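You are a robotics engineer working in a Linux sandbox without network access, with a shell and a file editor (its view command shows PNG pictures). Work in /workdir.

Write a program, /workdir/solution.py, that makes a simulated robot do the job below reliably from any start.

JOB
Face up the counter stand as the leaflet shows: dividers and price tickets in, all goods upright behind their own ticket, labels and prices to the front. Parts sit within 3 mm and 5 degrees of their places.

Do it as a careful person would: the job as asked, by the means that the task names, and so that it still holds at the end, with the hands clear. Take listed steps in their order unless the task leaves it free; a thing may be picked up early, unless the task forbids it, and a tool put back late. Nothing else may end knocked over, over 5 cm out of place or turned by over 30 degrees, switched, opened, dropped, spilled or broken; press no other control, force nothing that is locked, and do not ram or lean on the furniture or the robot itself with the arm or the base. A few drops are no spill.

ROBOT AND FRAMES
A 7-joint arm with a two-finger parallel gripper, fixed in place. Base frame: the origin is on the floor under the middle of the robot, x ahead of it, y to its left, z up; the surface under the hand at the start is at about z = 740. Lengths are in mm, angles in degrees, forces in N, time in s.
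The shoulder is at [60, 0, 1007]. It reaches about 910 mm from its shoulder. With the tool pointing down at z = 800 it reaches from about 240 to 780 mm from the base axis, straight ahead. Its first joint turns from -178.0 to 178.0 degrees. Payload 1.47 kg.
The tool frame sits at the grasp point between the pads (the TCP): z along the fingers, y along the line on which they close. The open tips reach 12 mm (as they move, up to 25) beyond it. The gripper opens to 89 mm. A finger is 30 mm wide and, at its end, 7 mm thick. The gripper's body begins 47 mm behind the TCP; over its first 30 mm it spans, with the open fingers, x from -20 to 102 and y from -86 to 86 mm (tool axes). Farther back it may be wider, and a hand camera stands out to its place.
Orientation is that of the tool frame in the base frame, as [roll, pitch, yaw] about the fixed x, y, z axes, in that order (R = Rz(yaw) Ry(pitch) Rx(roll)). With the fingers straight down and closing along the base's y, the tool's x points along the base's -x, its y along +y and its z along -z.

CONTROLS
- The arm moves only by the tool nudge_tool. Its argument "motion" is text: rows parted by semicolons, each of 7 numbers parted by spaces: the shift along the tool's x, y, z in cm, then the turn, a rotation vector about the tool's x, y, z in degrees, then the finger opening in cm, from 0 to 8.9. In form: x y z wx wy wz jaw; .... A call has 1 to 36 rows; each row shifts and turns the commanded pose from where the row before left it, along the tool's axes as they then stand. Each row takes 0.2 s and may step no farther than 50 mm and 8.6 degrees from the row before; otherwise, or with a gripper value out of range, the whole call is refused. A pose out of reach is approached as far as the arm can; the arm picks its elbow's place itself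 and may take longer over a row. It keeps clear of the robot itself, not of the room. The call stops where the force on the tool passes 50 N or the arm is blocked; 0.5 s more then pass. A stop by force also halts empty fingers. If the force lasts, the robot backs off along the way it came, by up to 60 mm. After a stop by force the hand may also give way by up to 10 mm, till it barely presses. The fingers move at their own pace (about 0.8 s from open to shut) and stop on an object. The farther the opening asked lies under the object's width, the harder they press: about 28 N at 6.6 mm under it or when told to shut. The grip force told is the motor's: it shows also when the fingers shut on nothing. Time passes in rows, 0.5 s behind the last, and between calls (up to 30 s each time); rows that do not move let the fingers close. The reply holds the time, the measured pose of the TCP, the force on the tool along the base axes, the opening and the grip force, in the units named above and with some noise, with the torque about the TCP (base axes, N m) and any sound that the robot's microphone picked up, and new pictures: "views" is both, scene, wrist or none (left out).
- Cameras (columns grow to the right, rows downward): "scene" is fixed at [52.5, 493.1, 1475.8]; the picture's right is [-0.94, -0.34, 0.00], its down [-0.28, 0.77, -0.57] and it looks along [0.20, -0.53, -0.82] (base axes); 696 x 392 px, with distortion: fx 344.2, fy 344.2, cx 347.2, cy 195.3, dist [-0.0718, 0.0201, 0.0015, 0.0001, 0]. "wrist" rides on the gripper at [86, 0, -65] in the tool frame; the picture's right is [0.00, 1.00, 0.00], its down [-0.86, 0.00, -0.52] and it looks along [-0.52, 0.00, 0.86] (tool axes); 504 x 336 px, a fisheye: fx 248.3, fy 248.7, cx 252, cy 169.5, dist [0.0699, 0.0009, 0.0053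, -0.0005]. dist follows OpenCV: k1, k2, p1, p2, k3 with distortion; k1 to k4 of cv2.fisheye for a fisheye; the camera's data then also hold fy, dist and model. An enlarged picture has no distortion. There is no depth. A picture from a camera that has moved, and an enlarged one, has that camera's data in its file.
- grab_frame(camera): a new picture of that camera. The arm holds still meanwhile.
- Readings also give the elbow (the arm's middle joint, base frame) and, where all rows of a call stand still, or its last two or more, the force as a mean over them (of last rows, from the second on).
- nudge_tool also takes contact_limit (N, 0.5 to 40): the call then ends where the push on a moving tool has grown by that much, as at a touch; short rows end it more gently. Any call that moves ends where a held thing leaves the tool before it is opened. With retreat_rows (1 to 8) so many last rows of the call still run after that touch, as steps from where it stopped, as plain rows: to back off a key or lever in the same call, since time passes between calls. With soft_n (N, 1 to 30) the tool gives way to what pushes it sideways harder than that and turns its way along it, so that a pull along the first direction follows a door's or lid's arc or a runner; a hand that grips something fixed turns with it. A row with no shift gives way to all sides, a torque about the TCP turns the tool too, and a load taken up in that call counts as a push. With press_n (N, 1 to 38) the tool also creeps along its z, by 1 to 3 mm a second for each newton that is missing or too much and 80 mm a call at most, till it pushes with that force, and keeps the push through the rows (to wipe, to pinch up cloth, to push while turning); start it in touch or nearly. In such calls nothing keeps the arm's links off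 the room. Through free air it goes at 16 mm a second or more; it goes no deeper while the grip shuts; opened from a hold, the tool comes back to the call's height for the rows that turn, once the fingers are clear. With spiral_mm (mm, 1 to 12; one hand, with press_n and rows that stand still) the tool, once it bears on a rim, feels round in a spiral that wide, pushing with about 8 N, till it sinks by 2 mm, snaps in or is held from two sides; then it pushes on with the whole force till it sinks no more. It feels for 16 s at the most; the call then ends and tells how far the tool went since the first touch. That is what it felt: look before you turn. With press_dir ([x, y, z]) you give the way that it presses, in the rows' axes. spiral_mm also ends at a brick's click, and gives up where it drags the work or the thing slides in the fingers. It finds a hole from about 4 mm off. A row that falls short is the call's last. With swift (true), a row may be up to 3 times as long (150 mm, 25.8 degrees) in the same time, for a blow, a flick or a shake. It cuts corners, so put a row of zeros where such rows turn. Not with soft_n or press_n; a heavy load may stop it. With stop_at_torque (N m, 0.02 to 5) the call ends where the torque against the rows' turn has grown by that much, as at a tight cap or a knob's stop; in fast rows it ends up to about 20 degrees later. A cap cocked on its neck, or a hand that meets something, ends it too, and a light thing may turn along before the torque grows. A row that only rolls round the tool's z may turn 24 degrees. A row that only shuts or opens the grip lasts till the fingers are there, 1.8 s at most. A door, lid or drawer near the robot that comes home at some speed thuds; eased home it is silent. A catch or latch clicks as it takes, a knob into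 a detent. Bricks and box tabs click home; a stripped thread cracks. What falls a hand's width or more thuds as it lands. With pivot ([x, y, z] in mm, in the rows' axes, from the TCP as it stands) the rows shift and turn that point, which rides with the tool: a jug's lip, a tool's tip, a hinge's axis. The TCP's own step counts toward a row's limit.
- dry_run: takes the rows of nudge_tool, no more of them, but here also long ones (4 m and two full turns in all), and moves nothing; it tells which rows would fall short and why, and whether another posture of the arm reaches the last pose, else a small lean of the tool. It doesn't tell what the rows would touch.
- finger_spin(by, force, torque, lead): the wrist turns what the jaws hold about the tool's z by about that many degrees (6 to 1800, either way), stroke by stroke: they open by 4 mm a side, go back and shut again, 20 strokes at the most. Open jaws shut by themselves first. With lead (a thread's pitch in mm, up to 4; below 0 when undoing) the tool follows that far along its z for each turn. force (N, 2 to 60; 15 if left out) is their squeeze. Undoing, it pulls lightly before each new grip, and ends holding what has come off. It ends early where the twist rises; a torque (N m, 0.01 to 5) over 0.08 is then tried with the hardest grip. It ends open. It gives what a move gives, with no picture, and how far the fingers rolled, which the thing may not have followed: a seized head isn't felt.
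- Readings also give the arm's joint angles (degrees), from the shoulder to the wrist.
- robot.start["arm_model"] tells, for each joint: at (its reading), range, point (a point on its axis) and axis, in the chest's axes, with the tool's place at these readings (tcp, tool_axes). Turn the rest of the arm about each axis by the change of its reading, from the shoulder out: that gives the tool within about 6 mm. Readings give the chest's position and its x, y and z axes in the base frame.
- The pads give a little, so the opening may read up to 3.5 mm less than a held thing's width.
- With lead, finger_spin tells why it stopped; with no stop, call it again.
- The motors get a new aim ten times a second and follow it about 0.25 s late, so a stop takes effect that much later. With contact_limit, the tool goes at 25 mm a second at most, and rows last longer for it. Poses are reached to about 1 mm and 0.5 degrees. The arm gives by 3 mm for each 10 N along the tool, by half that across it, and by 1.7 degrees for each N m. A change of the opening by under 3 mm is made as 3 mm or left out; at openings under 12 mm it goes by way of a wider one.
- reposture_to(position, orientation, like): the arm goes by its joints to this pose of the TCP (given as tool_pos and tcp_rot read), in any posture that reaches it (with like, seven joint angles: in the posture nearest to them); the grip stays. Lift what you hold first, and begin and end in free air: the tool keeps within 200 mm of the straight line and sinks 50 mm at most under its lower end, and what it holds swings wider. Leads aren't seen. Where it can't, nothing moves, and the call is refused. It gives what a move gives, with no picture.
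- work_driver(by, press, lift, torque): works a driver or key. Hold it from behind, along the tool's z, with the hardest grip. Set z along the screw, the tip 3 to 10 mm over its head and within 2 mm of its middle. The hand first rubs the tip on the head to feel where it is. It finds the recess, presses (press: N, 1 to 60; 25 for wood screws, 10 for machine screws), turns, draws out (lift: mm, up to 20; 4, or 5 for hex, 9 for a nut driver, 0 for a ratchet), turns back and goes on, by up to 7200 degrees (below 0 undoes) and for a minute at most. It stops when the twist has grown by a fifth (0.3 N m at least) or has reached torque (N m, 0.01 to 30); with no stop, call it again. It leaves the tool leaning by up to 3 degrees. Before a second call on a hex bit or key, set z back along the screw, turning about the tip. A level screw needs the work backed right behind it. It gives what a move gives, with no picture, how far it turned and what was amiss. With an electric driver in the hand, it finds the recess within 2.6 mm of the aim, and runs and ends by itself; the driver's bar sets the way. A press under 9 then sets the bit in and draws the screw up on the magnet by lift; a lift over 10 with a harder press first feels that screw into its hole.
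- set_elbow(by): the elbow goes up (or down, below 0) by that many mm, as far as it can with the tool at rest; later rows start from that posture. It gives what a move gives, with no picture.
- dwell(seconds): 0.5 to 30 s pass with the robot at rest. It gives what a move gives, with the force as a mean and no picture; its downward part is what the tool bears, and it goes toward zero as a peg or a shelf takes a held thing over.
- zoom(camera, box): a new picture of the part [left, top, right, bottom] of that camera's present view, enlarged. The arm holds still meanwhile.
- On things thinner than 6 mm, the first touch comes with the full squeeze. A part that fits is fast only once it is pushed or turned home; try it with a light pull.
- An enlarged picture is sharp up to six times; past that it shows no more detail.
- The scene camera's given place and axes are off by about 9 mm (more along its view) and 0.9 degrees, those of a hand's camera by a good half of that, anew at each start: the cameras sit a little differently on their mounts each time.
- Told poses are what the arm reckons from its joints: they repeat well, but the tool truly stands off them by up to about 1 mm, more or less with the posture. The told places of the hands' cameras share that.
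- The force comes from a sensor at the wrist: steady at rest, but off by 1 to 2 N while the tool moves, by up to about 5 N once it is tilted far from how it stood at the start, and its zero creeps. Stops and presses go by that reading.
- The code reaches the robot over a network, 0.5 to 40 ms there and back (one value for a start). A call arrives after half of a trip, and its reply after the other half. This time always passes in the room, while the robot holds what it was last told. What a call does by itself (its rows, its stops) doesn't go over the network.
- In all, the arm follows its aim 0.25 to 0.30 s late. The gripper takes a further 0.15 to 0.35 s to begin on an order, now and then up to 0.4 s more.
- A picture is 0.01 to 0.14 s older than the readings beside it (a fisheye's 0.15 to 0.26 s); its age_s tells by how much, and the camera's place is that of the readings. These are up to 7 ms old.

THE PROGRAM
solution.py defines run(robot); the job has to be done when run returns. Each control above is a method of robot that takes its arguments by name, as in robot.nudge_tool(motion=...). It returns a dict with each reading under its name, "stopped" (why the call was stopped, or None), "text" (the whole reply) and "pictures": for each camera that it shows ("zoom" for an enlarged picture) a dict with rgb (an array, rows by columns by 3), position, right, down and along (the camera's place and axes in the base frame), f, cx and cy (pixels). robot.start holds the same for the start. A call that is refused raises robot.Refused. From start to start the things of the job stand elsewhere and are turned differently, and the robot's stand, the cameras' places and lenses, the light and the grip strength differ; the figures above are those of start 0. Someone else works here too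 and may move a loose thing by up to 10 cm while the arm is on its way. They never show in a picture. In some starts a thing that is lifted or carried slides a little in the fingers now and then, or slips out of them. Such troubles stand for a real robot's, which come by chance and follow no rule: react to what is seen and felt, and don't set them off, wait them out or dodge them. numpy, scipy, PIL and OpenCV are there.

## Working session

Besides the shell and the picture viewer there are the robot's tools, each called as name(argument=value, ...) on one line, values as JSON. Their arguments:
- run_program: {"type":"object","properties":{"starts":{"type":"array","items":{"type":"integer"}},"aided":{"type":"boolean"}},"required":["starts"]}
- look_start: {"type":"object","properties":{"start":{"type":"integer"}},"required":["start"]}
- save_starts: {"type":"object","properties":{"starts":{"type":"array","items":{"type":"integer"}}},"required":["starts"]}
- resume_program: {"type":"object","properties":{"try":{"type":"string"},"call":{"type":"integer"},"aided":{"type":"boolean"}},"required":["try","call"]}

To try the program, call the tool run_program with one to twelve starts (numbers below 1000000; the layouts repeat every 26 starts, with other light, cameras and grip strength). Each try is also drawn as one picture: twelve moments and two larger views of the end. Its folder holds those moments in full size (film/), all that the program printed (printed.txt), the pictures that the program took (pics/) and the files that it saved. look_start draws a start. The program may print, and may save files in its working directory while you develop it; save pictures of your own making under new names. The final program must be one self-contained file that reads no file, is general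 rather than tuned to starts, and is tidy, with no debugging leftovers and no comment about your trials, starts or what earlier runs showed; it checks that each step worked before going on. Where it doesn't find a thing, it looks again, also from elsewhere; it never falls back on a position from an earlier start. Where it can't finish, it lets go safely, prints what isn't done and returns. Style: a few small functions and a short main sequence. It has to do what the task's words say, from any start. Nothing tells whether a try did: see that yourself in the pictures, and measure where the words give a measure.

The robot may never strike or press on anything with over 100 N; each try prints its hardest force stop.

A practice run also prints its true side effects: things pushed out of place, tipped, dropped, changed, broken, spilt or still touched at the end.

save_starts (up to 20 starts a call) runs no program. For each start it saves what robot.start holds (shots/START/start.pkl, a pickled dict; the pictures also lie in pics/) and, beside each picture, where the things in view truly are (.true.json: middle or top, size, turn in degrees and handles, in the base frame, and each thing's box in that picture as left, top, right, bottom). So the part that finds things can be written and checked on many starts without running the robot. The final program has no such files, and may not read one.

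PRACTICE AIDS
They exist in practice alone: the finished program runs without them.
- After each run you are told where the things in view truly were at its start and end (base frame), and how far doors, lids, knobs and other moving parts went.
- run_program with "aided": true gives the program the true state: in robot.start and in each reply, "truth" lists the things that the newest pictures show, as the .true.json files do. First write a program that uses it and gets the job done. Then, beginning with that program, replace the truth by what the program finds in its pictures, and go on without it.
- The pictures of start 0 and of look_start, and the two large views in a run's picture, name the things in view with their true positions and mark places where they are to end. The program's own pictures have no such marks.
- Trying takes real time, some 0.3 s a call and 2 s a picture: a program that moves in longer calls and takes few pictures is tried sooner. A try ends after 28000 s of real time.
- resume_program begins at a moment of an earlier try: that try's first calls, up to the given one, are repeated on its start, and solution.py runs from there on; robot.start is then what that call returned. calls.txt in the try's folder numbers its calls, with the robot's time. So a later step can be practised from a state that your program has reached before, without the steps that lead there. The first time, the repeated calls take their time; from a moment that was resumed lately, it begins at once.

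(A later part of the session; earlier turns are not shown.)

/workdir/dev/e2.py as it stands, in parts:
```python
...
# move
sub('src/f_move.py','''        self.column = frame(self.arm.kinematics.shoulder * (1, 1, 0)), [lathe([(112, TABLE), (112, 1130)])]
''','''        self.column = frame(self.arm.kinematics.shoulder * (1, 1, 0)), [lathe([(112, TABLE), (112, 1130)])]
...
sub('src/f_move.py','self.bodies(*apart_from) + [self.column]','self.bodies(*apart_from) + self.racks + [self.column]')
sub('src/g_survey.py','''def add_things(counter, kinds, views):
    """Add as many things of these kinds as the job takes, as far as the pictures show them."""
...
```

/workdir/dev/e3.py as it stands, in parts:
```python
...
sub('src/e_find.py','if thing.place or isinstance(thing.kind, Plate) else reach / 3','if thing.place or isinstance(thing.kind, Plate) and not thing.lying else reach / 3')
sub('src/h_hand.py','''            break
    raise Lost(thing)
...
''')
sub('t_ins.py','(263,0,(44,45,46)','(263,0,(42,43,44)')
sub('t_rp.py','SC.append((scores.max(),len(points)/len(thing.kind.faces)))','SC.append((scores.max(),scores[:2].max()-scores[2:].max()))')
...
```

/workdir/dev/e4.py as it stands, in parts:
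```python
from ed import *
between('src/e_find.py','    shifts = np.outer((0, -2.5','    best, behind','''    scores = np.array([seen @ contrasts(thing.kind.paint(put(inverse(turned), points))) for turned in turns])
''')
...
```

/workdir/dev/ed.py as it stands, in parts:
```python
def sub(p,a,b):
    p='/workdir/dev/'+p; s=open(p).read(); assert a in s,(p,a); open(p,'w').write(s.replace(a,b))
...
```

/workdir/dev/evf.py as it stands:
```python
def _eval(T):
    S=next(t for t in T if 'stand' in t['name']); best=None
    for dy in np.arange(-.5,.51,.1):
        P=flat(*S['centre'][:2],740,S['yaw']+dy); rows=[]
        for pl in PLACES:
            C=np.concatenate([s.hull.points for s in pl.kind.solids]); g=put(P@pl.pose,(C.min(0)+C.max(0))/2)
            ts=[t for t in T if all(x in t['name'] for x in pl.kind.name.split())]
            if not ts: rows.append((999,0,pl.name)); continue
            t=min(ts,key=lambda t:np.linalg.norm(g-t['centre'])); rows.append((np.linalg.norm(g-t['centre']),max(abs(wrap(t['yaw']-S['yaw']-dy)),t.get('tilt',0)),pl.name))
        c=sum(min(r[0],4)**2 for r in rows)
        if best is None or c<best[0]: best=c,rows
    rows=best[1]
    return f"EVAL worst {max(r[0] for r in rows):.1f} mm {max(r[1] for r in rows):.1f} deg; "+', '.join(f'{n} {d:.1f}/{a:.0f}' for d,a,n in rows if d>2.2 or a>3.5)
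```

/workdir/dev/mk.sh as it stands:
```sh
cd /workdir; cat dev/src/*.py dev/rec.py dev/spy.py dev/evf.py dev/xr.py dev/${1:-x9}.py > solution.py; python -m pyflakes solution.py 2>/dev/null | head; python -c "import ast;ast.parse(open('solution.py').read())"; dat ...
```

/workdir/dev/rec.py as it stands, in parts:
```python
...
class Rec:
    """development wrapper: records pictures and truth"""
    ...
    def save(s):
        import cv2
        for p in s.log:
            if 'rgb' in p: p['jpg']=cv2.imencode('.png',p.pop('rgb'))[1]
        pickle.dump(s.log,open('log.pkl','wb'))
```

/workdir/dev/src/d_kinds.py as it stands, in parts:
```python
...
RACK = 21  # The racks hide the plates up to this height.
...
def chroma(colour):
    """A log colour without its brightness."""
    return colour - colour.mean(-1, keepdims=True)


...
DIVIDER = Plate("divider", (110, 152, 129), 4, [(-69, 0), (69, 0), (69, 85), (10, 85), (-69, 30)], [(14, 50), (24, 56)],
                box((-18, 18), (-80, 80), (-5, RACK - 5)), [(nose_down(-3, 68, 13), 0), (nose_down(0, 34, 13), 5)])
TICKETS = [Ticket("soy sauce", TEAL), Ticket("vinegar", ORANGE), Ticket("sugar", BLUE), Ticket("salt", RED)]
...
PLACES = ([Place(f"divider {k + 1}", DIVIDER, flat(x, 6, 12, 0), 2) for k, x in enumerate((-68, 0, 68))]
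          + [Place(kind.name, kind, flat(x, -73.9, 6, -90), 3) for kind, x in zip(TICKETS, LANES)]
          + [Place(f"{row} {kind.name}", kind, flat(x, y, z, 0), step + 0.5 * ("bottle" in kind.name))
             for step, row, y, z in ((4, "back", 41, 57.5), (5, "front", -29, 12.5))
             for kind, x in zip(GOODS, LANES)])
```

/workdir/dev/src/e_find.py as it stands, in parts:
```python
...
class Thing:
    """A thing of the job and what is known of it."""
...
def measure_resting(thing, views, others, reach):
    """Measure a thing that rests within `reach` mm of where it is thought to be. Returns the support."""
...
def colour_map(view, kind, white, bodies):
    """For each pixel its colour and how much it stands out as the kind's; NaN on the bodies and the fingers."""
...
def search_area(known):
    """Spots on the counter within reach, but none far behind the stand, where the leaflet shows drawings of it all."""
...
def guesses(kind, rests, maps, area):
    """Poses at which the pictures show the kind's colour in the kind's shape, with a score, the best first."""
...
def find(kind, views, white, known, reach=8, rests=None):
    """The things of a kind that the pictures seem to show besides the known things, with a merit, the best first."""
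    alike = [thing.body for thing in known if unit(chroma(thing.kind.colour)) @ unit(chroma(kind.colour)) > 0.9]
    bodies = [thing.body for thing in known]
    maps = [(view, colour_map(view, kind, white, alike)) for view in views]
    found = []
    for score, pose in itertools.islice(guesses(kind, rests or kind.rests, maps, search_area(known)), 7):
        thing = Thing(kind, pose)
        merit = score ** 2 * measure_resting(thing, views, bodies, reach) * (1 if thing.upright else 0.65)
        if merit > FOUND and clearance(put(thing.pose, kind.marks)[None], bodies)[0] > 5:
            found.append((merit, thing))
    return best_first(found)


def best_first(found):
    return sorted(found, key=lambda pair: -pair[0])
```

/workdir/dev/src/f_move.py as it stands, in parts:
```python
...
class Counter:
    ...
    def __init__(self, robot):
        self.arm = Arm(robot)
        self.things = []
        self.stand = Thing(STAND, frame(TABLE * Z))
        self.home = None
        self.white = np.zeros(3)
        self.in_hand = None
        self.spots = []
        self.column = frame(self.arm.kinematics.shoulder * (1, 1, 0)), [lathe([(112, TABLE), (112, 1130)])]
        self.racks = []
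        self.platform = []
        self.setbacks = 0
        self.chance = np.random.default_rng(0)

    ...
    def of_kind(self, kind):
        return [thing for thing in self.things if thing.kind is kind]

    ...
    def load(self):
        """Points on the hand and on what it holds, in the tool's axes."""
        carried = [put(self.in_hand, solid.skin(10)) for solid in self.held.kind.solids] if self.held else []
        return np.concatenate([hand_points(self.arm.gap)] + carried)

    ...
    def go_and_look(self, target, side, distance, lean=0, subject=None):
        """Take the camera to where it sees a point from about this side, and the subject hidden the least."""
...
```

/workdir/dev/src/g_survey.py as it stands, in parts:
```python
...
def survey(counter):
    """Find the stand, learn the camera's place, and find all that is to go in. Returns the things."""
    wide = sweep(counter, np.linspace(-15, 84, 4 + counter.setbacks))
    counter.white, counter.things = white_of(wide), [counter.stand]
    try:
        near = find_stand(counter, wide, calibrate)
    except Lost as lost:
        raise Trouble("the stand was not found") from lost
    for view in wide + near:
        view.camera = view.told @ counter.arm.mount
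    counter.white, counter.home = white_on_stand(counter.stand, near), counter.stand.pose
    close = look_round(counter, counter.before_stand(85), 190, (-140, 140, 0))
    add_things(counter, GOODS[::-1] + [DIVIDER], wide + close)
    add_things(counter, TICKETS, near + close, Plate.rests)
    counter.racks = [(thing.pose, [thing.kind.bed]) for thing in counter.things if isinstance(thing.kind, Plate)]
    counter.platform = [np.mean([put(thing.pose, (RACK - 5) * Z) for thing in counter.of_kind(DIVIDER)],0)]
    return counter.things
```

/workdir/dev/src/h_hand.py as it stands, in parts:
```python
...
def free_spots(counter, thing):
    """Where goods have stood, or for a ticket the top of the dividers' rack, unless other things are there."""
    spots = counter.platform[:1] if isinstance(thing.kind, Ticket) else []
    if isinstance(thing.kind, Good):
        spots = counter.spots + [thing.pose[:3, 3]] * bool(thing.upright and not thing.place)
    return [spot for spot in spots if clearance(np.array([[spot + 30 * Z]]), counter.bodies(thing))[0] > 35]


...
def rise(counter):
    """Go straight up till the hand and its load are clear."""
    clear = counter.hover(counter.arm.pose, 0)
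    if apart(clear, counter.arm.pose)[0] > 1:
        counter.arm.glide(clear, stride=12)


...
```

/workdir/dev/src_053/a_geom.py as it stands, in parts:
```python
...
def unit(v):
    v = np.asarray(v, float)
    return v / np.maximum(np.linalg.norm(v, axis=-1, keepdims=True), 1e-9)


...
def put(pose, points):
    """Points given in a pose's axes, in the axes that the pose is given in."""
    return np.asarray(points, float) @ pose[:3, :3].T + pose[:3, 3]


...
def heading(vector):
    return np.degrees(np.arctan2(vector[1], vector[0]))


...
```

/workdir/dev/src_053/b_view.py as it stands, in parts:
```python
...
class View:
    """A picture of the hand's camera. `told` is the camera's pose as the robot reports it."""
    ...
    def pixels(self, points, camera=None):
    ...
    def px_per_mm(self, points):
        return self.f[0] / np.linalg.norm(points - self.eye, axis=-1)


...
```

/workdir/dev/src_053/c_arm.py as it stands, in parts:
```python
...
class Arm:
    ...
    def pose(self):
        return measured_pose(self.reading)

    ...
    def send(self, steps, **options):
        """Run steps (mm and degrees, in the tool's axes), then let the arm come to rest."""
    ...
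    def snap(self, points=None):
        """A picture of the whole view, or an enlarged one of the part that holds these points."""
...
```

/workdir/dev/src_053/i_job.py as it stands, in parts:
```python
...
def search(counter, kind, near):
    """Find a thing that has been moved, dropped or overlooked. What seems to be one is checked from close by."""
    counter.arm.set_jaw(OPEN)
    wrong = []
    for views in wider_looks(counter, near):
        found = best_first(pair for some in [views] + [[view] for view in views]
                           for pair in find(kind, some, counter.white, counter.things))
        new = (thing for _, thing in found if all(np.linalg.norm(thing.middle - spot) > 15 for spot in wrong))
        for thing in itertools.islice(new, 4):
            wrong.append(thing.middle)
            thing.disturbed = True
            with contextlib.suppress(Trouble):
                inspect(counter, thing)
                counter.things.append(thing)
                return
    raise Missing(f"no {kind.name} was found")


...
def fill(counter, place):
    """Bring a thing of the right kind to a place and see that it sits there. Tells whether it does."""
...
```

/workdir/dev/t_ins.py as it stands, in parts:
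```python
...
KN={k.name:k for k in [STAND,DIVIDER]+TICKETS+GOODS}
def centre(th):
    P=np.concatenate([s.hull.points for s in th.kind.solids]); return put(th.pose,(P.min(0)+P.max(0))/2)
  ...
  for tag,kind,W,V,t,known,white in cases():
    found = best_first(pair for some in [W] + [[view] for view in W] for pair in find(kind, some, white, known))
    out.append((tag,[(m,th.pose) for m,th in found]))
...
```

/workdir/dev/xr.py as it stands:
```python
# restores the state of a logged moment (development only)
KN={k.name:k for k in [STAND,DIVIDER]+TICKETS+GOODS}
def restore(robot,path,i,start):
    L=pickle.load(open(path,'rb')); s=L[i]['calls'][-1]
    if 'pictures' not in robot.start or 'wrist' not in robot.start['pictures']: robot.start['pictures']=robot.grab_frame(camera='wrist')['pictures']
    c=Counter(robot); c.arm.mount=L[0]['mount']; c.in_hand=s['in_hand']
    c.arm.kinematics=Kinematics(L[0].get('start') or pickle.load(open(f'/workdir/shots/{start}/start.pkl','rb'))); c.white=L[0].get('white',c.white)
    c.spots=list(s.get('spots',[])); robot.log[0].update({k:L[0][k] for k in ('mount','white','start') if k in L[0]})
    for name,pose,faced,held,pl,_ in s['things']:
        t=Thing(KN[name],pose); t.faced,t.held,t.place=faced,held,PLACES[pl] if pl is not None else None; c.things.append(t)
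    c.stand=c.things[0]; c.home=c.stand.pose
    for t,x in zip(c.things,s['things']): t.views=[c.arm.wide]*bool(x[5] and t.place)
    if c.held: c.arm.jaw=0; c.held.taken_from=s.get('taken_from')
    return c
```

```bash
cd /workdir; grep -n -m1 -A14 '#17[0-9]' runs/051_start263/log.txt | cut -c1-220; cat dev/spy.py dev/rec.py | head -120; cat dev/xe.py
```

```text
52:   272 #171  p40     held 0.84 gap 2.8 slid [ 0.2  0.1  0.1  0.2  0.2 -0.2] err [-0.8 -0.8 -0.1] yaw 0.1 tilt 0.1/0
53-   275 #174  p41     held 0.79 gap 2.8 slid [ 0.2  0.5  0.2  0.2  0.2 -0.2] err [-0.  -0.4  0.1] yaw 0.1 tilt 0.2/0
54-   280 #176  p41   STOP reposture_to the held thing left the tool; the commanded pose is now the measured one
55-   280 #176  p41   SOUND heard: thud
56-   280 #176  p41   !! leave a move was stopped: the held thing left the tool; the commanded pose is now the measured one 
57-   311 #196  p45     measure soy sauce ticket False 0.12 0.37 0.37  err [  1.9 -23.7  23. ] yaw 0.6 tilt 0.0/90
58-   315 #200  p46     measure soy sauce ticket False 0.12 0.12 0.12  err [  1.9 -23.7  23. ] yaw 0.6 tilt 0.0/90
59-   315 #200  p46   !! inspect the soy sauce ticket is not where it was 0.12 0.12 0.12
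60-   320 #204  p47     measure soy sauce ticket True 0.43 0.82 0.86  err [18.5  2.5 21.6] yaw 10.8 tilt 11.1/90
61-   320 #204  p47     measure soy sauce ticket True 0.71 0.73 0.71 faced err [18.5  2.5 21.6] yaw 10.8 tilt 11.1/90
62-   320 #204  p47   SEARCHED soy sauce ticket [(array([294., 371., 763.]), np.True_)]
63-   322 #206  p48     measure soy sauce ticket True 0.46 0.82 0.82  err [13.   4.  16.9] yaw 18.5 tilt 20.2/90
64-   322 #206  p48     measure soy sauce ticket True 0.70 0.70 0.70 faced err [13.   4.  16.9] yaw 18.5 tilt 20.2/90
65-   322 #206  p48   PLAN soy sauce ticket direct lean 20 side 90 tipz 26
66-   330 #212  p49     measure soy sauce ticket False 0.08 0.08 0.09 faced err [13.   4.  16.9] yaw 18.5 tilt 20.2/90
# development only: logs what the program measures beside the truth
_LOG=open('log.txt','w'); _C=[None]; _R=[None]
np.set_printoptions(precision=1,suppress=True,linewidth=200)
def say(*a): print(f'{_R[0].last["clock"]:6.0f} #{_R[0].n:<4d} p{len(_R[0].log)-1:<4d}',*a,file=_LOG,flush=True)
def _centre(th):
    P=np.concatenate([s.hull.points for s in th.kind.solids]); return put(th.pose,(P.min(0)+P.max(0))/2)
def _vs(th):
    T=[t for t in getattr(_R[0],'tr',[]) if all(x in t['name'] for x in th.kind.name.split())]
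    if not T: return ''
    t=min(T,key=lambda t:np.linalg.norm(_centre(th)-t['centre'])); yaw=t['yaw']-90*('ticket' in th.kind.name)
    d=(_centre(th)-t['centre'])@turn(Z,yaw)[:3,:3]
    return f"err {d} yaw {wrap(heading(th.pose[:3,0])-yaw):.1f} tilt {np.degrees(np.arccos(min(1,th.pose[2,2]))):.1f}/{t['tilt']}"
_sup=[]
def _wrap(name,after):
    f=globals()[name]
    def g(*a,**k):
        if name not in ('best_pose',): _sup.clear()
        if name in ('measure','measure_stand','measure_held'): _snap(name,a,k)
        try: r=f(*a,**k)
        except Trouble as t:
            if name!='best_pose': say('!!',name,t,_s())
            raise
        after(r,*a); return r
    globals()[name]=g
_vi=View.__init__
def _init(s,*a): _vi(s,*a); s.n=len(_R[0].log)-1
View.__init__=_init
def _snap(name,a,k):
    c=a[0]; things=c.things+[x for x in a if isinstance(x,Thing) and x not in c.things]; args=[('thing',things.index(x)) if isinstance(x,Thing) else ('view',x.n) if isinstance(x,View) else x for x in a[1:]]
    _R[0].log[-1].setdefault('calls',[]).append(dict(name=name,args=args,kw=k,in_hand=c.in_hand,tool=c.arm.pose,joints=c.arm.joints,spots=list(c.spots),taken_from=c.held and (c.held.taken_from[0],None),
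        things=[(t.kind.name,t.pose.copy(),t.faced,t.held,PLACES.index(t.place) if t.place else None,[v.n for v in t.views]) for t in things]))
def _note(th): _R[0].log[-1].setdefault('fits',[]).append((th.kind.name,th.pose.copy(),th.held,th.faced))
def _s(): return ' '.join(f'{x:.2f}' for x in _sup)
_wrap('best_pose',lambda r,*a:_sup.append(r[1]))
_wrap('measure',lambda r,c,th,*a:(say('  measure',th.kind.name,r,_s(),'faced'*th.faced,_vs(th)),_note(th)))
_wrap('measure_stand',lambda r,c,*a:(say('  stand',_s(),_vs(c.stand)),_note(c.stand)))
_mv=[None]
def _held(r,c,*a):
    th=c.held or _mv[1]; say('  held',_s(),'gap',_R[0].last['finger_gap'],'slid',step_between(np.eye(4),c.in_hand@_mv[0].grip),_vs(th)); _note(th)
_wrap('measure_held',_held)
def _plan(r,c,th,place): _mv[:]=[r,th]; say('PLAN',place.name,'direct' if r.place else 'stage' if r.goal[2,2]>.8 else 'TURN','lean',round(np.degrees(np.arccos(min(1,-r.grip[2,2])))),'side',round(heading(r.grip[:3,0])),'tipz',round(put(r.grip,tip_reach(r.width)*Z)[2]))
_wrap('plan',_plan)
_wrap('lower',lambda r,arm,tool,*a:say('  lower',round(r,1),'off',(arm.pose[:3,3]-tool[:3,3])@tool[:3,:3],step_between(tool,arm.pose)[3:],'F',np.array(arm.reading['wrist_force']),(arm.reading['stopped'] or '')[:60]))
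def _sits(r,c,th,place,*a):
    if th.place: say('SITS',place.name,r,step_between(c.stand.pose@place.pose,th.pose))
_wrap('sits',_sits)
def _fromtruth(counter,kinds,views):
    T=[]
    for p in _R[0].log:
        for t in p['truth'] or []:
            if not any(t['name']==u['name'] and np.linalg.norm(np.subtract(t['centre'],u['centre']))<10 for u in T): T.append(t)
    for kind in kinds:
        for t in T:
            if all(x in t['name'] for x in kind.name.split()):
                P=np.concatenate([s.hull.points for s in kind.solids]); R=turn(Z,t['yaw']-90*('ticket' in kind.name)) if isinstance(kind,Plate) else np.eye(4)
                if t['tilt']>45: R=turn(Z,t['yaw'])@turn(X,90)
                counter.things.append(Thing(kind,frame(np.add(t['centre'],(2,-2,0)))@R@frame(-(P.min(0)+P.max(0))/2)))

for _n in ('take','leave','inspect'): _wrap(_n,lambda *a:None)
_wrap('search',lambda r,c,kind,*a:say('SEARCHED',kind.name,[(t.middle.round(),t.upright) for t in c.of_kind(kind)]))
for _n in ('put_back','search_stand','look_over'): _wrap(_n,lambda r,*a,n=_n:say(n.upper(),r and [p.name for p in PLACES if p not in r]))
def _surveyed(r,c):
    _R[0].log[0]['mount']=c.arm.mount; _R[0].log[0]['white']=c.white; _R[0].log[0]['start']={k:v for k,v in _R[0].start.items() if k!='pictures'}
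    say('SURVEY',len(r)); _R[0].log[0]['survey']=[(t.kind.name,t.pose.copy()) for t in r]
_wrap('survey',_surveyed)
import pickle, time, traceback
class Rec:
    """development wrapper: records pictures and truth"""
    def __init__(s,robot):
        s.r=robot; s.start=robot.start; s.Refused=robot.Refused; s.log=[]; s.last=robot.start; s.tag=''; s.n=0; s.truth={}; s.tr=[]; s.t0=time.time()
        s.note(robot.start)
    def note(s,r):
        if 'finger_gap' in r: s.last=r
        tr=r.get('truth')
        if tr is not None: tr=tr['things'] if isinstance(tr,dict) else tr; s.tr=tr
        for k,p in r.get('pictures',{}).items():
            p=dict(p); p.update(tag=s.tag,truth=tr,gap=s.last['finger_gap'],cam=k,call=s.n,clock=s.last['clock']); s.log.append(p)
    def __getattr__(s,name):
        f=getattr(s.r,name)
        def call(**kw):
            r=f(**kw); s.n+=1; s.note(r)
            if r.get('stopped') and 'changed by as much' not in r['stopped']: say('STOP',name,r['stopped'][:150])
            for l in r['text'].split('\n'):
                if 'sound' in l.lower() or 'heard' in l.lower(): say('SOUND',l[:150])
            return r
        return call
    def save(s):
        import cv2
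        for p in s.log:
            if 'rgb' in p: p['jpg']=cv2.imencode('.png',p.pop('rgb'))[1]
        pickle.dump(s.log,open('log.pkl','wb'))
# injection: plates are dropped from over their slot, or a little aside
_travel=Counter.travel; _seen=set(); _rng=[None]; _keep=[]
def _dropping(c,goal):
    th=c.held; arm=c.arm
    if _rng[0] is None and th: _rng[0]=np.random.default_rng(int(abs(c.stand.pose[0,3])*1000))
    if th and id(th) not in _seen and not th.disturbed:
        rng=_rng[0]; _seen.add(id(th)); _keep.append(th)
        if rng.random()<0.75:
            low=th.corners(0)[:,2].min()-TABLE; g=raised(arm.pose,max(rng.uniform(50,175)-low,1))
            g=frame(rng.normal(0,0.6,3))@g@small(np.r_[0,0,0,rng.normal(0,0.7,3)])
            arm.glide(g,stride=12); arm.set_jaw(arm.gap+4); arm.send([np.zeros(6)]*3); arm.set_jaw(0)
            say('!! DROP',th.kind.name); raise Trouble('dropped '+th.kind.name)
    _travel(c,goal)
Counter.travel=_dropping
def run(robot):
    counter=Counter(robot); attempt(survey,counter); undone=[p for p in PLACES if isinstance(p.kind,Plate)]
    undone=[p for p in sorted(undone, key=lambda place: (place.rank, -counter.distance(place))) if not fill(counter,p)]
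    print('undone',[p.name for p in undone]); counter.go_and_look(counter.stand.middle,heading(-counter.stand.pose[:3,1]),330); counter.arm.snap()
_run=run
def run(robot):
    robot=Rec(robot); _R[0]=robot
    try: _run(robot)
    except Exception: print(traceback.format_exc()[-700:])
    robot.save()
```

```bash
cd /workdir/dev; cat ed.py; python - <<'E'
from ed import *
sub('src/g_survey.py','''    counter.platform = [np.mean([put(thing.pose, (RACK - 5) * Z) for thing in counter.of_kind(DIVIDER)],0)]
''','')
sub('src/f_move.py','''        self.platform = []
''','')
sub('src/h_hand.py','''    spots = counter.platform[:1] if isinstance(thing.kind, Ticket) else []
    if isinstance(thing.kind, Good):
        spots = counter.spots + [thing.pose[:3, 3]] * bool(thing.upright and not thing.place)
''','''    tops = [put(pose, (RACK - 5) * Z) for pose, beds in counter.racks if DIVIDER.bed in beds]
    spots = [np.mean(tops, 0)] if tops and isinstance(thing.kind, Ticket) else []
    if isinstance(thing.kind, Good):
        spots = counter.spots + [thing.pose[:3, 3]] * bool(thing.upright and not thing.place)
''')
sub('src/e_find.py','''search_area(known)), 7):''','''search_area(known)), 9):''')
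sub('src/e_find.py','''        merit = score ** 2 * measure_resting(thing, views, bodies, reach) * (1 if thing.upright else 0.65)
''','''        merit = score ** 2 * measure_resting(thing, views, bodies, reach)
        merit *= 0.65 if thing.lying and isinstance(kind, Good) else 1
''')
sub('src/i_job.py','''        found = best_first(pair for some in [views] + [[view] for view in views]
                           for pair in find(kind, some, counter.white, counter.things))
''','''        found = best_first((merit * len(some) ** 0.5, thing) for some in [views] + [[view] for view in views]
                           for merit, thing in find(kind, some, counter.white, counter.things))
''')
sub('xr.py','''    c.stand=c.things[0]; c.home=c.stand.pose
''','''    c.stand=c.things[0]; c.home=c.stand.pose
    c.racks=[(p,[KN[n].bed]) for n,p in L[0]['survey'] if isinstance(KN[n],Plate)]
''')
sub('t_ins.py','''found = best_first(pair for some in [W] + [[view] for view in W] for pair in find(kind, some, white, known))''','''found = best_first((m*len(some)**.5,th) for some in [W] + [[view] for view in W] for m,th in find(kind, some, white, known))''')
E
cat dl.py | head -30; export OMP_NUM_THREADS=1 OPENBLAS_NUM_THREADS=1; timeout 500 python t_ins.py
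```

```text
def sub(p,a,b):
    p='/workdir/dev/'+p; s=open(p).read(); assert a in s,(p,a); open(p,'w').write(s.replace(a,b))
def between(p,a,b,new):
    p='/workdir/dev/'+p; s=open(p).read(); i=s.index(a); j=s.index(b,i) if b else len(s); open(p,'w').write(s[:i]+new+s[j:])
import glob,pickle,sys,os,time,json
for _f in sorted(glob.glob('/workdir/dev/src/*.py')):
    exec(compile(open(_f).read(),_f,'exec'))
from mont import mont,load,bgr
np.set_printoptions(precision=2,suppress=True,linewidth=170)
def draw(v,P,col=(0,0,255),im=None,k=2):
    if im is None:
        im=np.clip(v.rgb[...,::-1]*235/np.percentile(v.rgb,99),0,255).astype(np.uint8)
        im=cv2.resize(im,None,fx=k,fy=k,interpolation=cv2.INTER_CUBIC)
    if len(P):
        uv=v.pixels(P) if P.shape[1]==3 else P
        for u in uv:
            if np.abs(u).max()<5000: cv2.circle(im,tuple(int(round(((c+.5)*k-.5)*16)) for c in u),18,col,-1,cv2.LINE_AA,4)
    return im
_vi=View.__init__
def _init(self,p,m,g): _vi(self,p,m,g); self.rgb=p['rgb'].astype(np.float32)
View.__init__=_init
260/18 divider [434.0, 149.0, 766.0] -178.0 90 
260/29 divider [415.0, 181.0, 767.0] 168.0 96 
260/41 soy sau [383.0, 175.0, 766.0] -89.0 101 0.41 d2 | 0.33 d29 | 0.33 d3 | 0.32 d29 | 0.28 d7 | 0.17 d8
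260/52 vinegar [307.0, 102.0, 764.0] -86.0 0 0.49 d2 | 0.42 d2 | 0.24 d3 | 0.22 d3 | 0.22 d84 | 0.20 d20
260/64 sugar t [385.0, 55.0, 757.0] -84.0 90 0.59 d2 | 0.55 d2 | 0.34 d175 | 0.32 d228 | 0.29 d160 | 0.29 d19
260/76 salt ti [420.0, 46.0, 759.0] -87.0 0 0.32 d6 | 0.32 d5 | 0.29 d5 | 0.29 d6 | 0.28 d6 | 0.28 d6
261/18 divider [173.0, 420.0, 787.0] 47.0 0 0.59 d1 | 0.38 d1 | 0.28 d1 | 0.19 d16 | 0.17 d4 | 0.16 d15
261/29 divider [230.0, 439.0, 751.0] -129.0 104 0.63 d70 | 0.35 d69 | 0.32 d70 | 0.21 d70 | 0.18 d74 | 0.17 d63
261/40 soy sau [312.0, 286.0, 764.0] -43.0 12 0.13 d175 | 0.12 d194 | 0.11 d216 | 0.07 d92 | 0.07 d176 | 0.06 d86
261/52 vinegar [380.0, 295.0, 741.0] -75.0 90 0.97 d1 | 0.78 d1 | 0.39 d1 | 0.37 d1 | 0.33 d25 | 0.32 d1
261/64 sugar t [298.0, 398.0, 759.0] -53.0 0 0.42 d5 | 0.39 d206 | 0.38 d6 | 0.36 d197 | 0.34 d5 | 0.30 d201
265/18 divider [147.0, 456.0, 787.0] 47.0 0 0.45 d0 | 0.39 d2 | 0.22 d15 | 0.21 d49 | 0.19 d3 | 0.18 d15
265/29 divider [190.0, 364.0, 772.0] 48.0 105 0.36 d104 | 0.25 d104 | 0.23 d92 | 0.18 d83 | 0.17 d145 | 0.13 d120
265/41 soy sau [185.0, 443.0, 780.0] 143.0 180 0.33 d16 | 0.30 d18 | 0.16 d48 | 0.15 d20 | 0.14 d29 | 0.13 d20
266/18 divider [283.0, 447.0, 787.0] 45.0 0 0.49 d1 | 0.37 d1 | 0.20 d7 | 0.16 d1 | 0.15 d8 | 0.14 d7
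266/29 divider [355.0, 427.0, 764.0] -116.0 92 0.60 d78 | 0.27 d76 | 0.25 d132 | 0.21 d78 | 0.21 d100 | 0.19 d85
266/41 soy sau [415.0, 306.0, 764.0] -45.0 0 0.27 d1 | 0.14 d1 | 0.06 d159
266/53 vinegar [360.0, 383.0, 778.0] -36.0 7 0.49 d14 | 0.30 d16 | 0.25 d17 | 0.21 d15 | 0.20 d20 | 0.19 d138
266/65 sugar t [406.0, 345.0, 775.0] -35.0 0 0.55 d12 | 0.36 d310 | 0.34 d13 | 0.29 d13 | 0.27 d229 | 0.27 d171
266/77 salt ti [525.0, 251.0, 763.0] -44.0 0 0.81 d1 | 0.32 d1 | 0.32 d1 | 0.32 d2 | 0.18 d18 | 0.17 d25
267/18 divider [213.0, 376.0, 787.0] 45.0 0 0.47 d1 | 0.42 d2 | 0.23 d28 | 0.21 d2 | 0.18 d18 | 0.14 d2
267/29 divider [188.0, 351.0, 787.0] 46.0 0 0.46 d2 | 0.40 d35 | 0.35 d3 | 0.30 d35 | 0.21 d18 | 0.20 d4
267/41 soy sau [325.0, 294.0, 775.0] -40.0 0 0.31 d13 | 0.22 d11 | 0.10 d204 | 0.10 d13 | 0.09 d12 | 0.07 d133
262 vinegar [353.0, 349.0, 764.0] -45.0 12 0.37 d5 | 0.22 d4 | 0.20 d9 | 0.19 d32 | 0.17 d12 | 0.15 d105
263 soy sau [283.0, 386.0, 741.0] 28.0 90 0.15 d1 | 0.14 d1 | 0.12 d0 | 0.11 d1 | 0.10 d30 | 0.09 d21
```

```bash
cd /workdir/dev; cat > xg.py <<'E'
def run(robot):
    robot=Rec(robot); _R[0]=robot
    try:
        c=restore(robot,'/workdir/runs/051_start263/log.pkl',41,263)
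        th=c.held; place=[p for p in PLACES if p.kind is th.kind][0]
        c.arm.jaw=0; c.arm.send([]); c.things.remove(th); near=put(c.arm.pose@c.in_hand,th.kind.middle)
        rise(c); search(c,th.kind,near)
        print(fill(c,place))
        c.go_and_look(c.stand.middle,heading(-c.stand.pose[:3,1]),330); c.arm.snap()
    except Exception: print(traceback.format_exc()[-900:])
    robot.save()
E
sh mk.sh xg
```

```text
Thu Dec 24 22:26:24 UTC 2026
```

resume_program(try="051_start263", call=176, aided=true)

```text
start 263: the program ran to its end; ended at 431 s after 110 calls; force stops 0; side effects: none; picture: runs/054_start263/film.png
truly, at the start (base frame, mm): counter stand middle [317.0, 503.0, 802.0], turned -40.0 degrees; lane divider middle [94.0, 413.0, 787.0], turned 42.0 degrees; lane divider middle [121.0, 437.0, 787.0], turned 42.0 degrees; lane divider middle [148.0, 461.0, 787.0], turned 42.0 degrees; soy sauce price ticket middle [272.0, 314.0, 764.0], turned -48.0 degrees; small soy sauce bottle middle [-21.0, 615.0, 767.0], turned 45.0 degrees; small soy sauce bottle middle [491.0, 244.0, 819.0], turned 125.0 degrees; vinegar price ticket middle [178.0, 329.0, 764.0], turned -48.0 degrees; small vinegar bottle middle [46.0, 689.0, 819.0], turned -120.0 degrees; small vinegar bottle middle [417.0, 177.0, 767.0], turned -135.0 degrees; sugar price ticket middle [227.0, 274.0, 764.0], turned -48.0 degrees; small sugar jar middle [105.0, 630.0, 795.0], turned 15.0 degrees; small sugar jar middle [432.0, 303.0, 795.0], turned 175.0 degrees; salt price ticket middle [222.0, 369.0, 764.0], turned -48.0 degrees; small salt jar middle [-13.0, 749.0, 795.0], turned 85.0 degrees; small salt jar middle [551.0, 185.0, 795.0], turned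 -100.0 degrees
truly, at the end (base frame, mm): counter stand middle [317.0, 503.0, 802.0], turned -40.0 degrees; lane divider middle [374.0, 464.0, 794.0], turned -39.0 degrees; lane divider middle [321.0, 507.0, 794.0], turned -40.0 degrees; lane divider middle [269.0, 551.0, 794.0], turned -40.0 degrees; soy sauce price ticket middle [283.0, 386.0, 741.0], turned 28.0 degrees; small soy sauce bottle middle [-21.0, 615.0, 767.0], turned 45.0 degrees; small soy sauce bottle middle [491.0, 244.0, 819.0], turned 125.0 degrees; vinegar price ticket middle [177.0, 329.0, 764.0], turned -48.0 degrees; small vinegar bottle middle [46.0, 689.0, 819.0], turned -120.0 degrees; small vinegar bottle middle [417.0, 177.0, 767.0], turned -135.0 degrees; sugar price ticket middle [227.0, 274.0, 764.0], turned -48.0 degrees; small sugar jar middle [105.0, 630.0, 795.0], turned 15.0 degrees; small sugar jar middle [432.0, 303.0, 795.0], turned 175.0 degrees; salt price ticket middle [222.0, 369.0, 764.0], turned -48.0 degrees; small salt jar middle [-13.0, 749.0, 795.0], turned 85.0 degrees; small salt jar middle [551.0, 185.0, 795.0], turned -100.0 degrees
Traceback (most recent call last):
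  File "solution.py", line 1894, in run
    rise(c); search(c,th.kind,near)
             ~~~~~~^^^^^^^^^^^^^^^^
  File "solution.py", line 1813, in g
    try: r=f(*a,**k)
           ~^^^^^^^^
  File "solution.py", line 1656, in search
    raise Missing(f"no {kind.name} was found")
<run_path>.Missing: no soy sauce ticket was found
```

```bash
cd /workdir; cut -c1-200 runs/054_start263/log.txt | head -50; cat dev/t_v.py
```

```text
   312 #21   p4      measure soy sauce ticket False 0.10 0.23 0.29  err [ -2.8 -19.6  23. ] yaw 169.5 tilt 0.0/90
   318 #25   p5      measure soy sauce ticket False 0.04 0.37 0.55  err [ -2.8 -19.6  23. ] yaw 169.5 tilt 0.0/90
   318 #25   p5    !! inspect the soy sauce ticket is not where it was 0.04 0.37 0.55
   323 #29   p6      measure soy sauce ticket False 0.09 0.12 0.30  err [-22.9   1.3  23. ] yaw 80.5 tilt 0.0/90
   328 #33   p7      measure soy sauce ticket False 0.17 0.06 0.27  err [-22.9   1.3  23. ] yaw 80.5 tilt 0.0/90
   328 #33   p7    !! inspect the soy sauce ticket is not where it was 0.17 0.06 0.27
   348 #48   p11     measure soy sauce ticket False 0.03 0.17 0.17  err [-30.5 -26.6  23. ] yaw 116.5 tilt 0.0/90
   353 #52   p12     measure soy sauce ticket False 0.22 0.25 0.14  err [-30.5 -26.6  23. ] yaw 116.5 tilt 0.0/90
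   353 #52   p12   !! inspect the soy sauce ticket is not where it was 0.22 0.25 0.14
   359 #56   p13     measure soy sauce ticket False 0.14 0.15 0.10  err [-31.7  20.3  23. ] yaw 79.4 tilt 0.0/90
   364 #60   p14     measure soy sauce ticket False 0.05 0.06 0.06  err [-31.7  20.3  23. ] yaw 79.4 tilt 0.0/90
   364 #60   p14   !! inspect the soy sauce ticket is not where it was 0.05 0.06 0.06
   388 #80   p20     measure soy sauce ticket False 0.21 0.14 0.28  err [287.2 213.4  23. ] yaw 127.0 tilt 0.0/90
   394 #84   p21     measure soy sauce ticket False 0.08 0.19 0.19  err [287.2 213.4  23. ] yaw 127.0 tilt 0.0/90
   394 #84   p21   !! inspect the soy sauce ticket is not where it was 0.08 0.19 0.19
   400 #88   p22     measure soy sauce ticket False 0.06 0.00 0.00  err [302.3 216.2  23. ] yaw 102.5 tilt 0.0/90
   407 #93   p23     measure soy sauce ticket False 0.06 0.11 0.11  err [302.3 216.2  23. ] yaw 102.5 tilt 0.0/90
   407 #93   p23   !! inspect the soy sauce ticket is not where it was 0.06 0.11 0.11
   412 #97   p24     measure soy sauce ticket False 0.16 0.34 0.33  err [45.7 12.5 23. ] yaw 83.2 tilt 0.0/90
   417 #101  p25     measure soy sauce ticket False 0.01 0.01 0.09  err [45.7 12.5 23. ] yaw 83.2 tilt 0.0/90
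   417 #101  p25   !! inspect the soy sauce ticket is not where it was 0.01 0.01 0.09
   422 #105  p26     measure soy sauce ticket False 0.14 0.10 0.19  err [235.9 193.6  23. ] yaw 113.3 tilt 0.0/90
   431 #110  p27     measure soy sauce ticket False 0.04 0.05 0.04  err [235.9 193.6  23. ] yaw 113.3 tilt 0.0/90
   431 #110  p27   !! inspect the soy sauce ticket is not where it was 0.04 0.05 0.04
   431 #110  p27   !! search no soy sauce ticket was found 0.04 0.05 0.04
from dl import *
ims=[];lab=[];cache={}
for s,i in eval(sys.argv[2]):
    if s not in cache: cache[s]=load(int(sys.argv[1]),s)
    ims.append(bgr(cache[s][i])); lab.append(f'{s}/{i}')
mont(ims,int(sys.argv[3]),'a.png',float(sys.argv[4]),lab)
```

```bash
cd /workdir/dev; python t_v.py 54 "[(263,i) for i in (1,2,3,4,8,9,10,11,15)]" 3 0.9
```

```text
(no output)
```

View /workdir/dev/a.png

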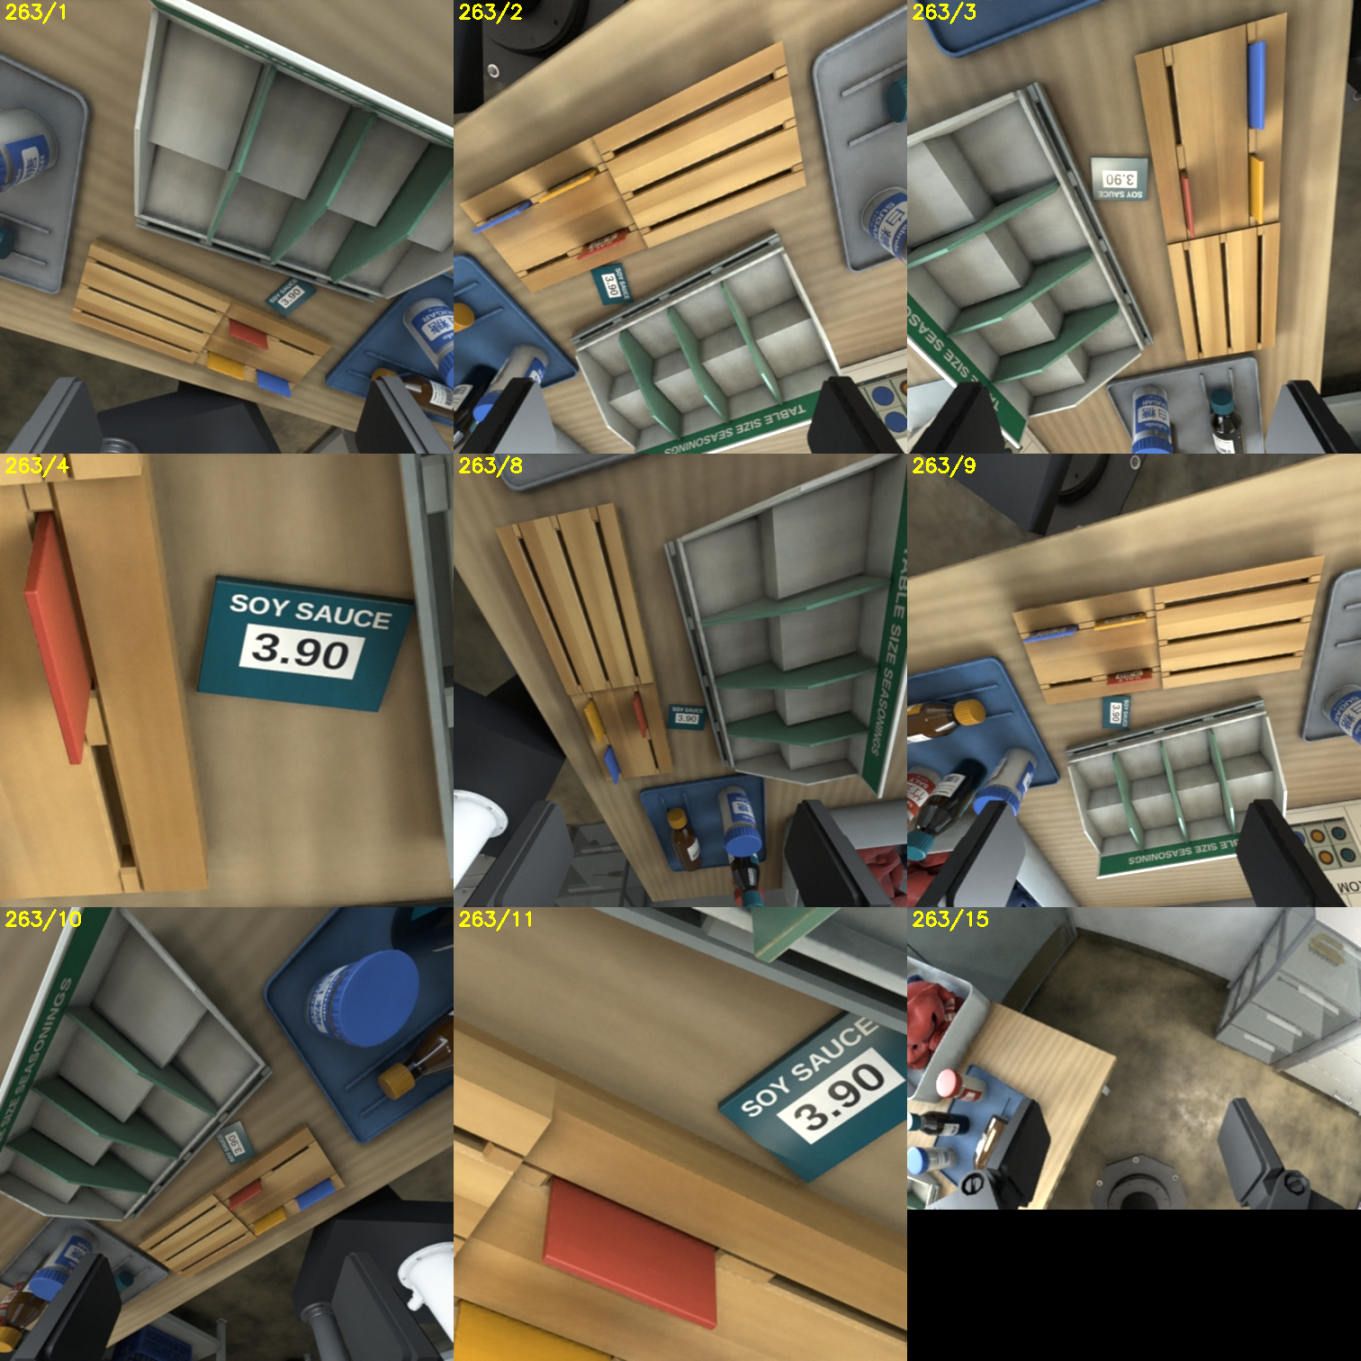

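```bash
cd /workdir/dev; export OMP_NUM_THREADS=1 OPENBLAS_NUM_THREADS=1; cat > t_fl2.py <<'E'
from t_ins import *
L=load(54,263); V=lambda r:[View(L[i],L[0]['mount'],round(L[i]['gap'])) for i in r]
kind=TICKETS[0]; t=dict(centre=[283,386,741]); white=L[0]['white']
known=[Thing(KN[x[0]],x[1]) for x in L[4]['calls'][0]['things'] if x[0]!=kind.name]
alike = [thing.body for thing in known if unit(chroma(thing.kind.colour)) @ unit(chroma(kind.colour)) > 0.9]
bodies = [thing.body for thing in known]
print([th.kind.name for th in known if unit(chroma(th.kind.colour)) @ unit(chroma(kind.colour)) > 0.9], white)
ims=[]
for r in ([1,2,3],[8,9,10],[1],[2],[8],[9],[4],[4,5],[11,12]):
    views=V(r); maps = [(view, colour_map(view, kind, white, alike)) for view in views]; out=[]
    for score, pose in itertools.islice(guesses(kind, kind.rests, maps, search_area(known)), 9):
        th=Thing(kind,pose); d0=np.linalg.norm(centre(th)-t['centre']); s=measure_resting(th,views,bodies,8)
        out.append(f"{'U' if th.upright else 'L'} sc{score:.2f} su{s:.2f} d{d0:.0f}>{np.linalg.norm(centre(th)-t['centre']):.0f}")
    print('  ',r,' | '.join(out))
    if len(r)==1:
        m=maps[0][1][...,3]; c=views[0].pixels(np.array([283,386,741.])).astype(int); h=int(60*views[0].px_per_mm(np.array([283,386,741.])))
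        im=np.dstack([np.nan_to_num(m,nan=0.3)*255,np.nan_to_num(m)*255,np.nan_to_num(m)*255]).astype(np.uint8)
        for a in (im,views[0].rgb[...,::-1].astype(np.uint8)):
            a=np.pad(a,((h,h),(h,h),(0,0)))[c[1]:c[1]+2*h,c[0]:c[0]+2*h]; ims.append(cv2.resize(a,(250,250)))
cv2.imwrite('a.png',np.vstack([np.hstack(ims[0::2]),np.hstack(ims[1::2])]))
E
timeout 550 python t_fl2.py
```

```text
['soy sauce bottle', 'soy sauce bottle'] [ 0.02  0.02 -0.04]
   [1, 2, 3] L sc0.27 su0.39 d332>331 | L sc0.25 su0.33 d331>332 | U sc0.24 su0.32 d31>30 | U sc0.24 su0.32 d304>300 | U sc0.24 su0.30 d31>29 | U sc0.24 su0.27 d25>25 | U sc0.24 su0.23 d305>305 | U sc0.23 su0.35 d30>35 | L sc0.23 su0.31 d332>341
   [8, 9, 10] U sc0.58 su0.00 d472>472 | U sc0.54 su0.00 d490>490 | U sc0.51 su0.00 d426>426 | U sc0.48 su0.00 d493>493 | U sc0.46 su0.00 d482>482 | U sc0.44 su0.00 d458>458 | U sc0.42 su0.00 d509>509 | U sc0.42 su0.00 d450>450 | U sc0.41 su0.00 d404>404
   [1] U sc0.26 su0.48 d26>24 | U sc0.25 su0.56 d27>27 | U sc0.24 su0.40 d44>43 | U sc0.24 su0.34 d40>39 | U sc0.23 su0.60 d48>43 | L sc0.22 su0.74 d10>1 | U sc0.22 su0.54 d50>50 | U sc0.21 su0.24 d47>47 | U sc0.21 su0.46 d31>30
   [2] U sc0.50 su0.44 d30>30 | U sc0.38 su0.42 d40>41 | U sc0.37 su0.48 d31>32 | U sc0.35 su0.34 d52>51 | U sc0.35 su0.45 d24>24 | U sc0.35 su0.49 d47>47 | U sc0.35 su0.33 d25>25 | U sc0.34 su0.43 d49>47 | U sc0.34 su0.32 d31>30
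   [8] U sc0.54 su0.00 d490>490 | U sc0.48 su0.57 d26>26 | U sc0.46 su0.00 d482>482 | U sc0.44 su0.00 d458>458 | U sc0.42 su0.00 d509>509 | U sc0.36 su0.48 d41>44 | U sc0.36 su0.59 d44>47 | U sc0.36 su0.00 d459>459 | U sc0.35 su0.32 d32>26
   [9] U sc0.58 su0.00 d472>472 | U sc0.51 su0.00 d426>426 | U sc0.48 su0.00 d493>493 | U sc0.42 su0.00 d450>450 | U sc0.41 su0.00 d404>404 | L sc0.40 su0.00 d552>552 | U sc0.38 su0.39 d28>31 | L sc0.37 su0.00 d521>521 | L sc0.34 su0.00 d560>560
   [4] U sc0.53 su0.44 d52>53 | L sc0.52 su0.67 d7>1 | U sc0.50 su0.20 d33>31 | L sc0.49 su0.24 d8>9 | L sc0.47 su0.26 d8>10 | L sc0.46 su0.72 d8>1 | U sc0.44 su0.30 d54>54 | L sc0.44 su0.29 d7>8 | L sc0.42 su0.32 d28>22
   [4, 5] L sc0.66 su0.63 d6>1 | L sc0.52 su0.12 d7>6 | L sc0.50 su0.69 d8>1 | L sc0.50 su0.17 d8>9 | L sc0.47 su0.19 d5>5 | L sc0.47 su0.11 d7>8 | L sc0.37 su0.33 d16>10 | L sc0.37 su0.26 d18>22 | L sc0.36 su0.16 d19>18
   [11, 12] U sc0.38 su0.15 d29>28 | L sc0.34 su0.51 d7>1 | U sc0.33 su0.17 d48>46 | L sc0.29 su0.11 d24>24 | U sc0.29 su0.27 d34>33 | L sc0.29 su0.30 d8>15 | L sc0.28 su0.23 d19>15 | L sc0.28 su0.22 d8>12 | L sc0.28 su0.17 d10>7
```

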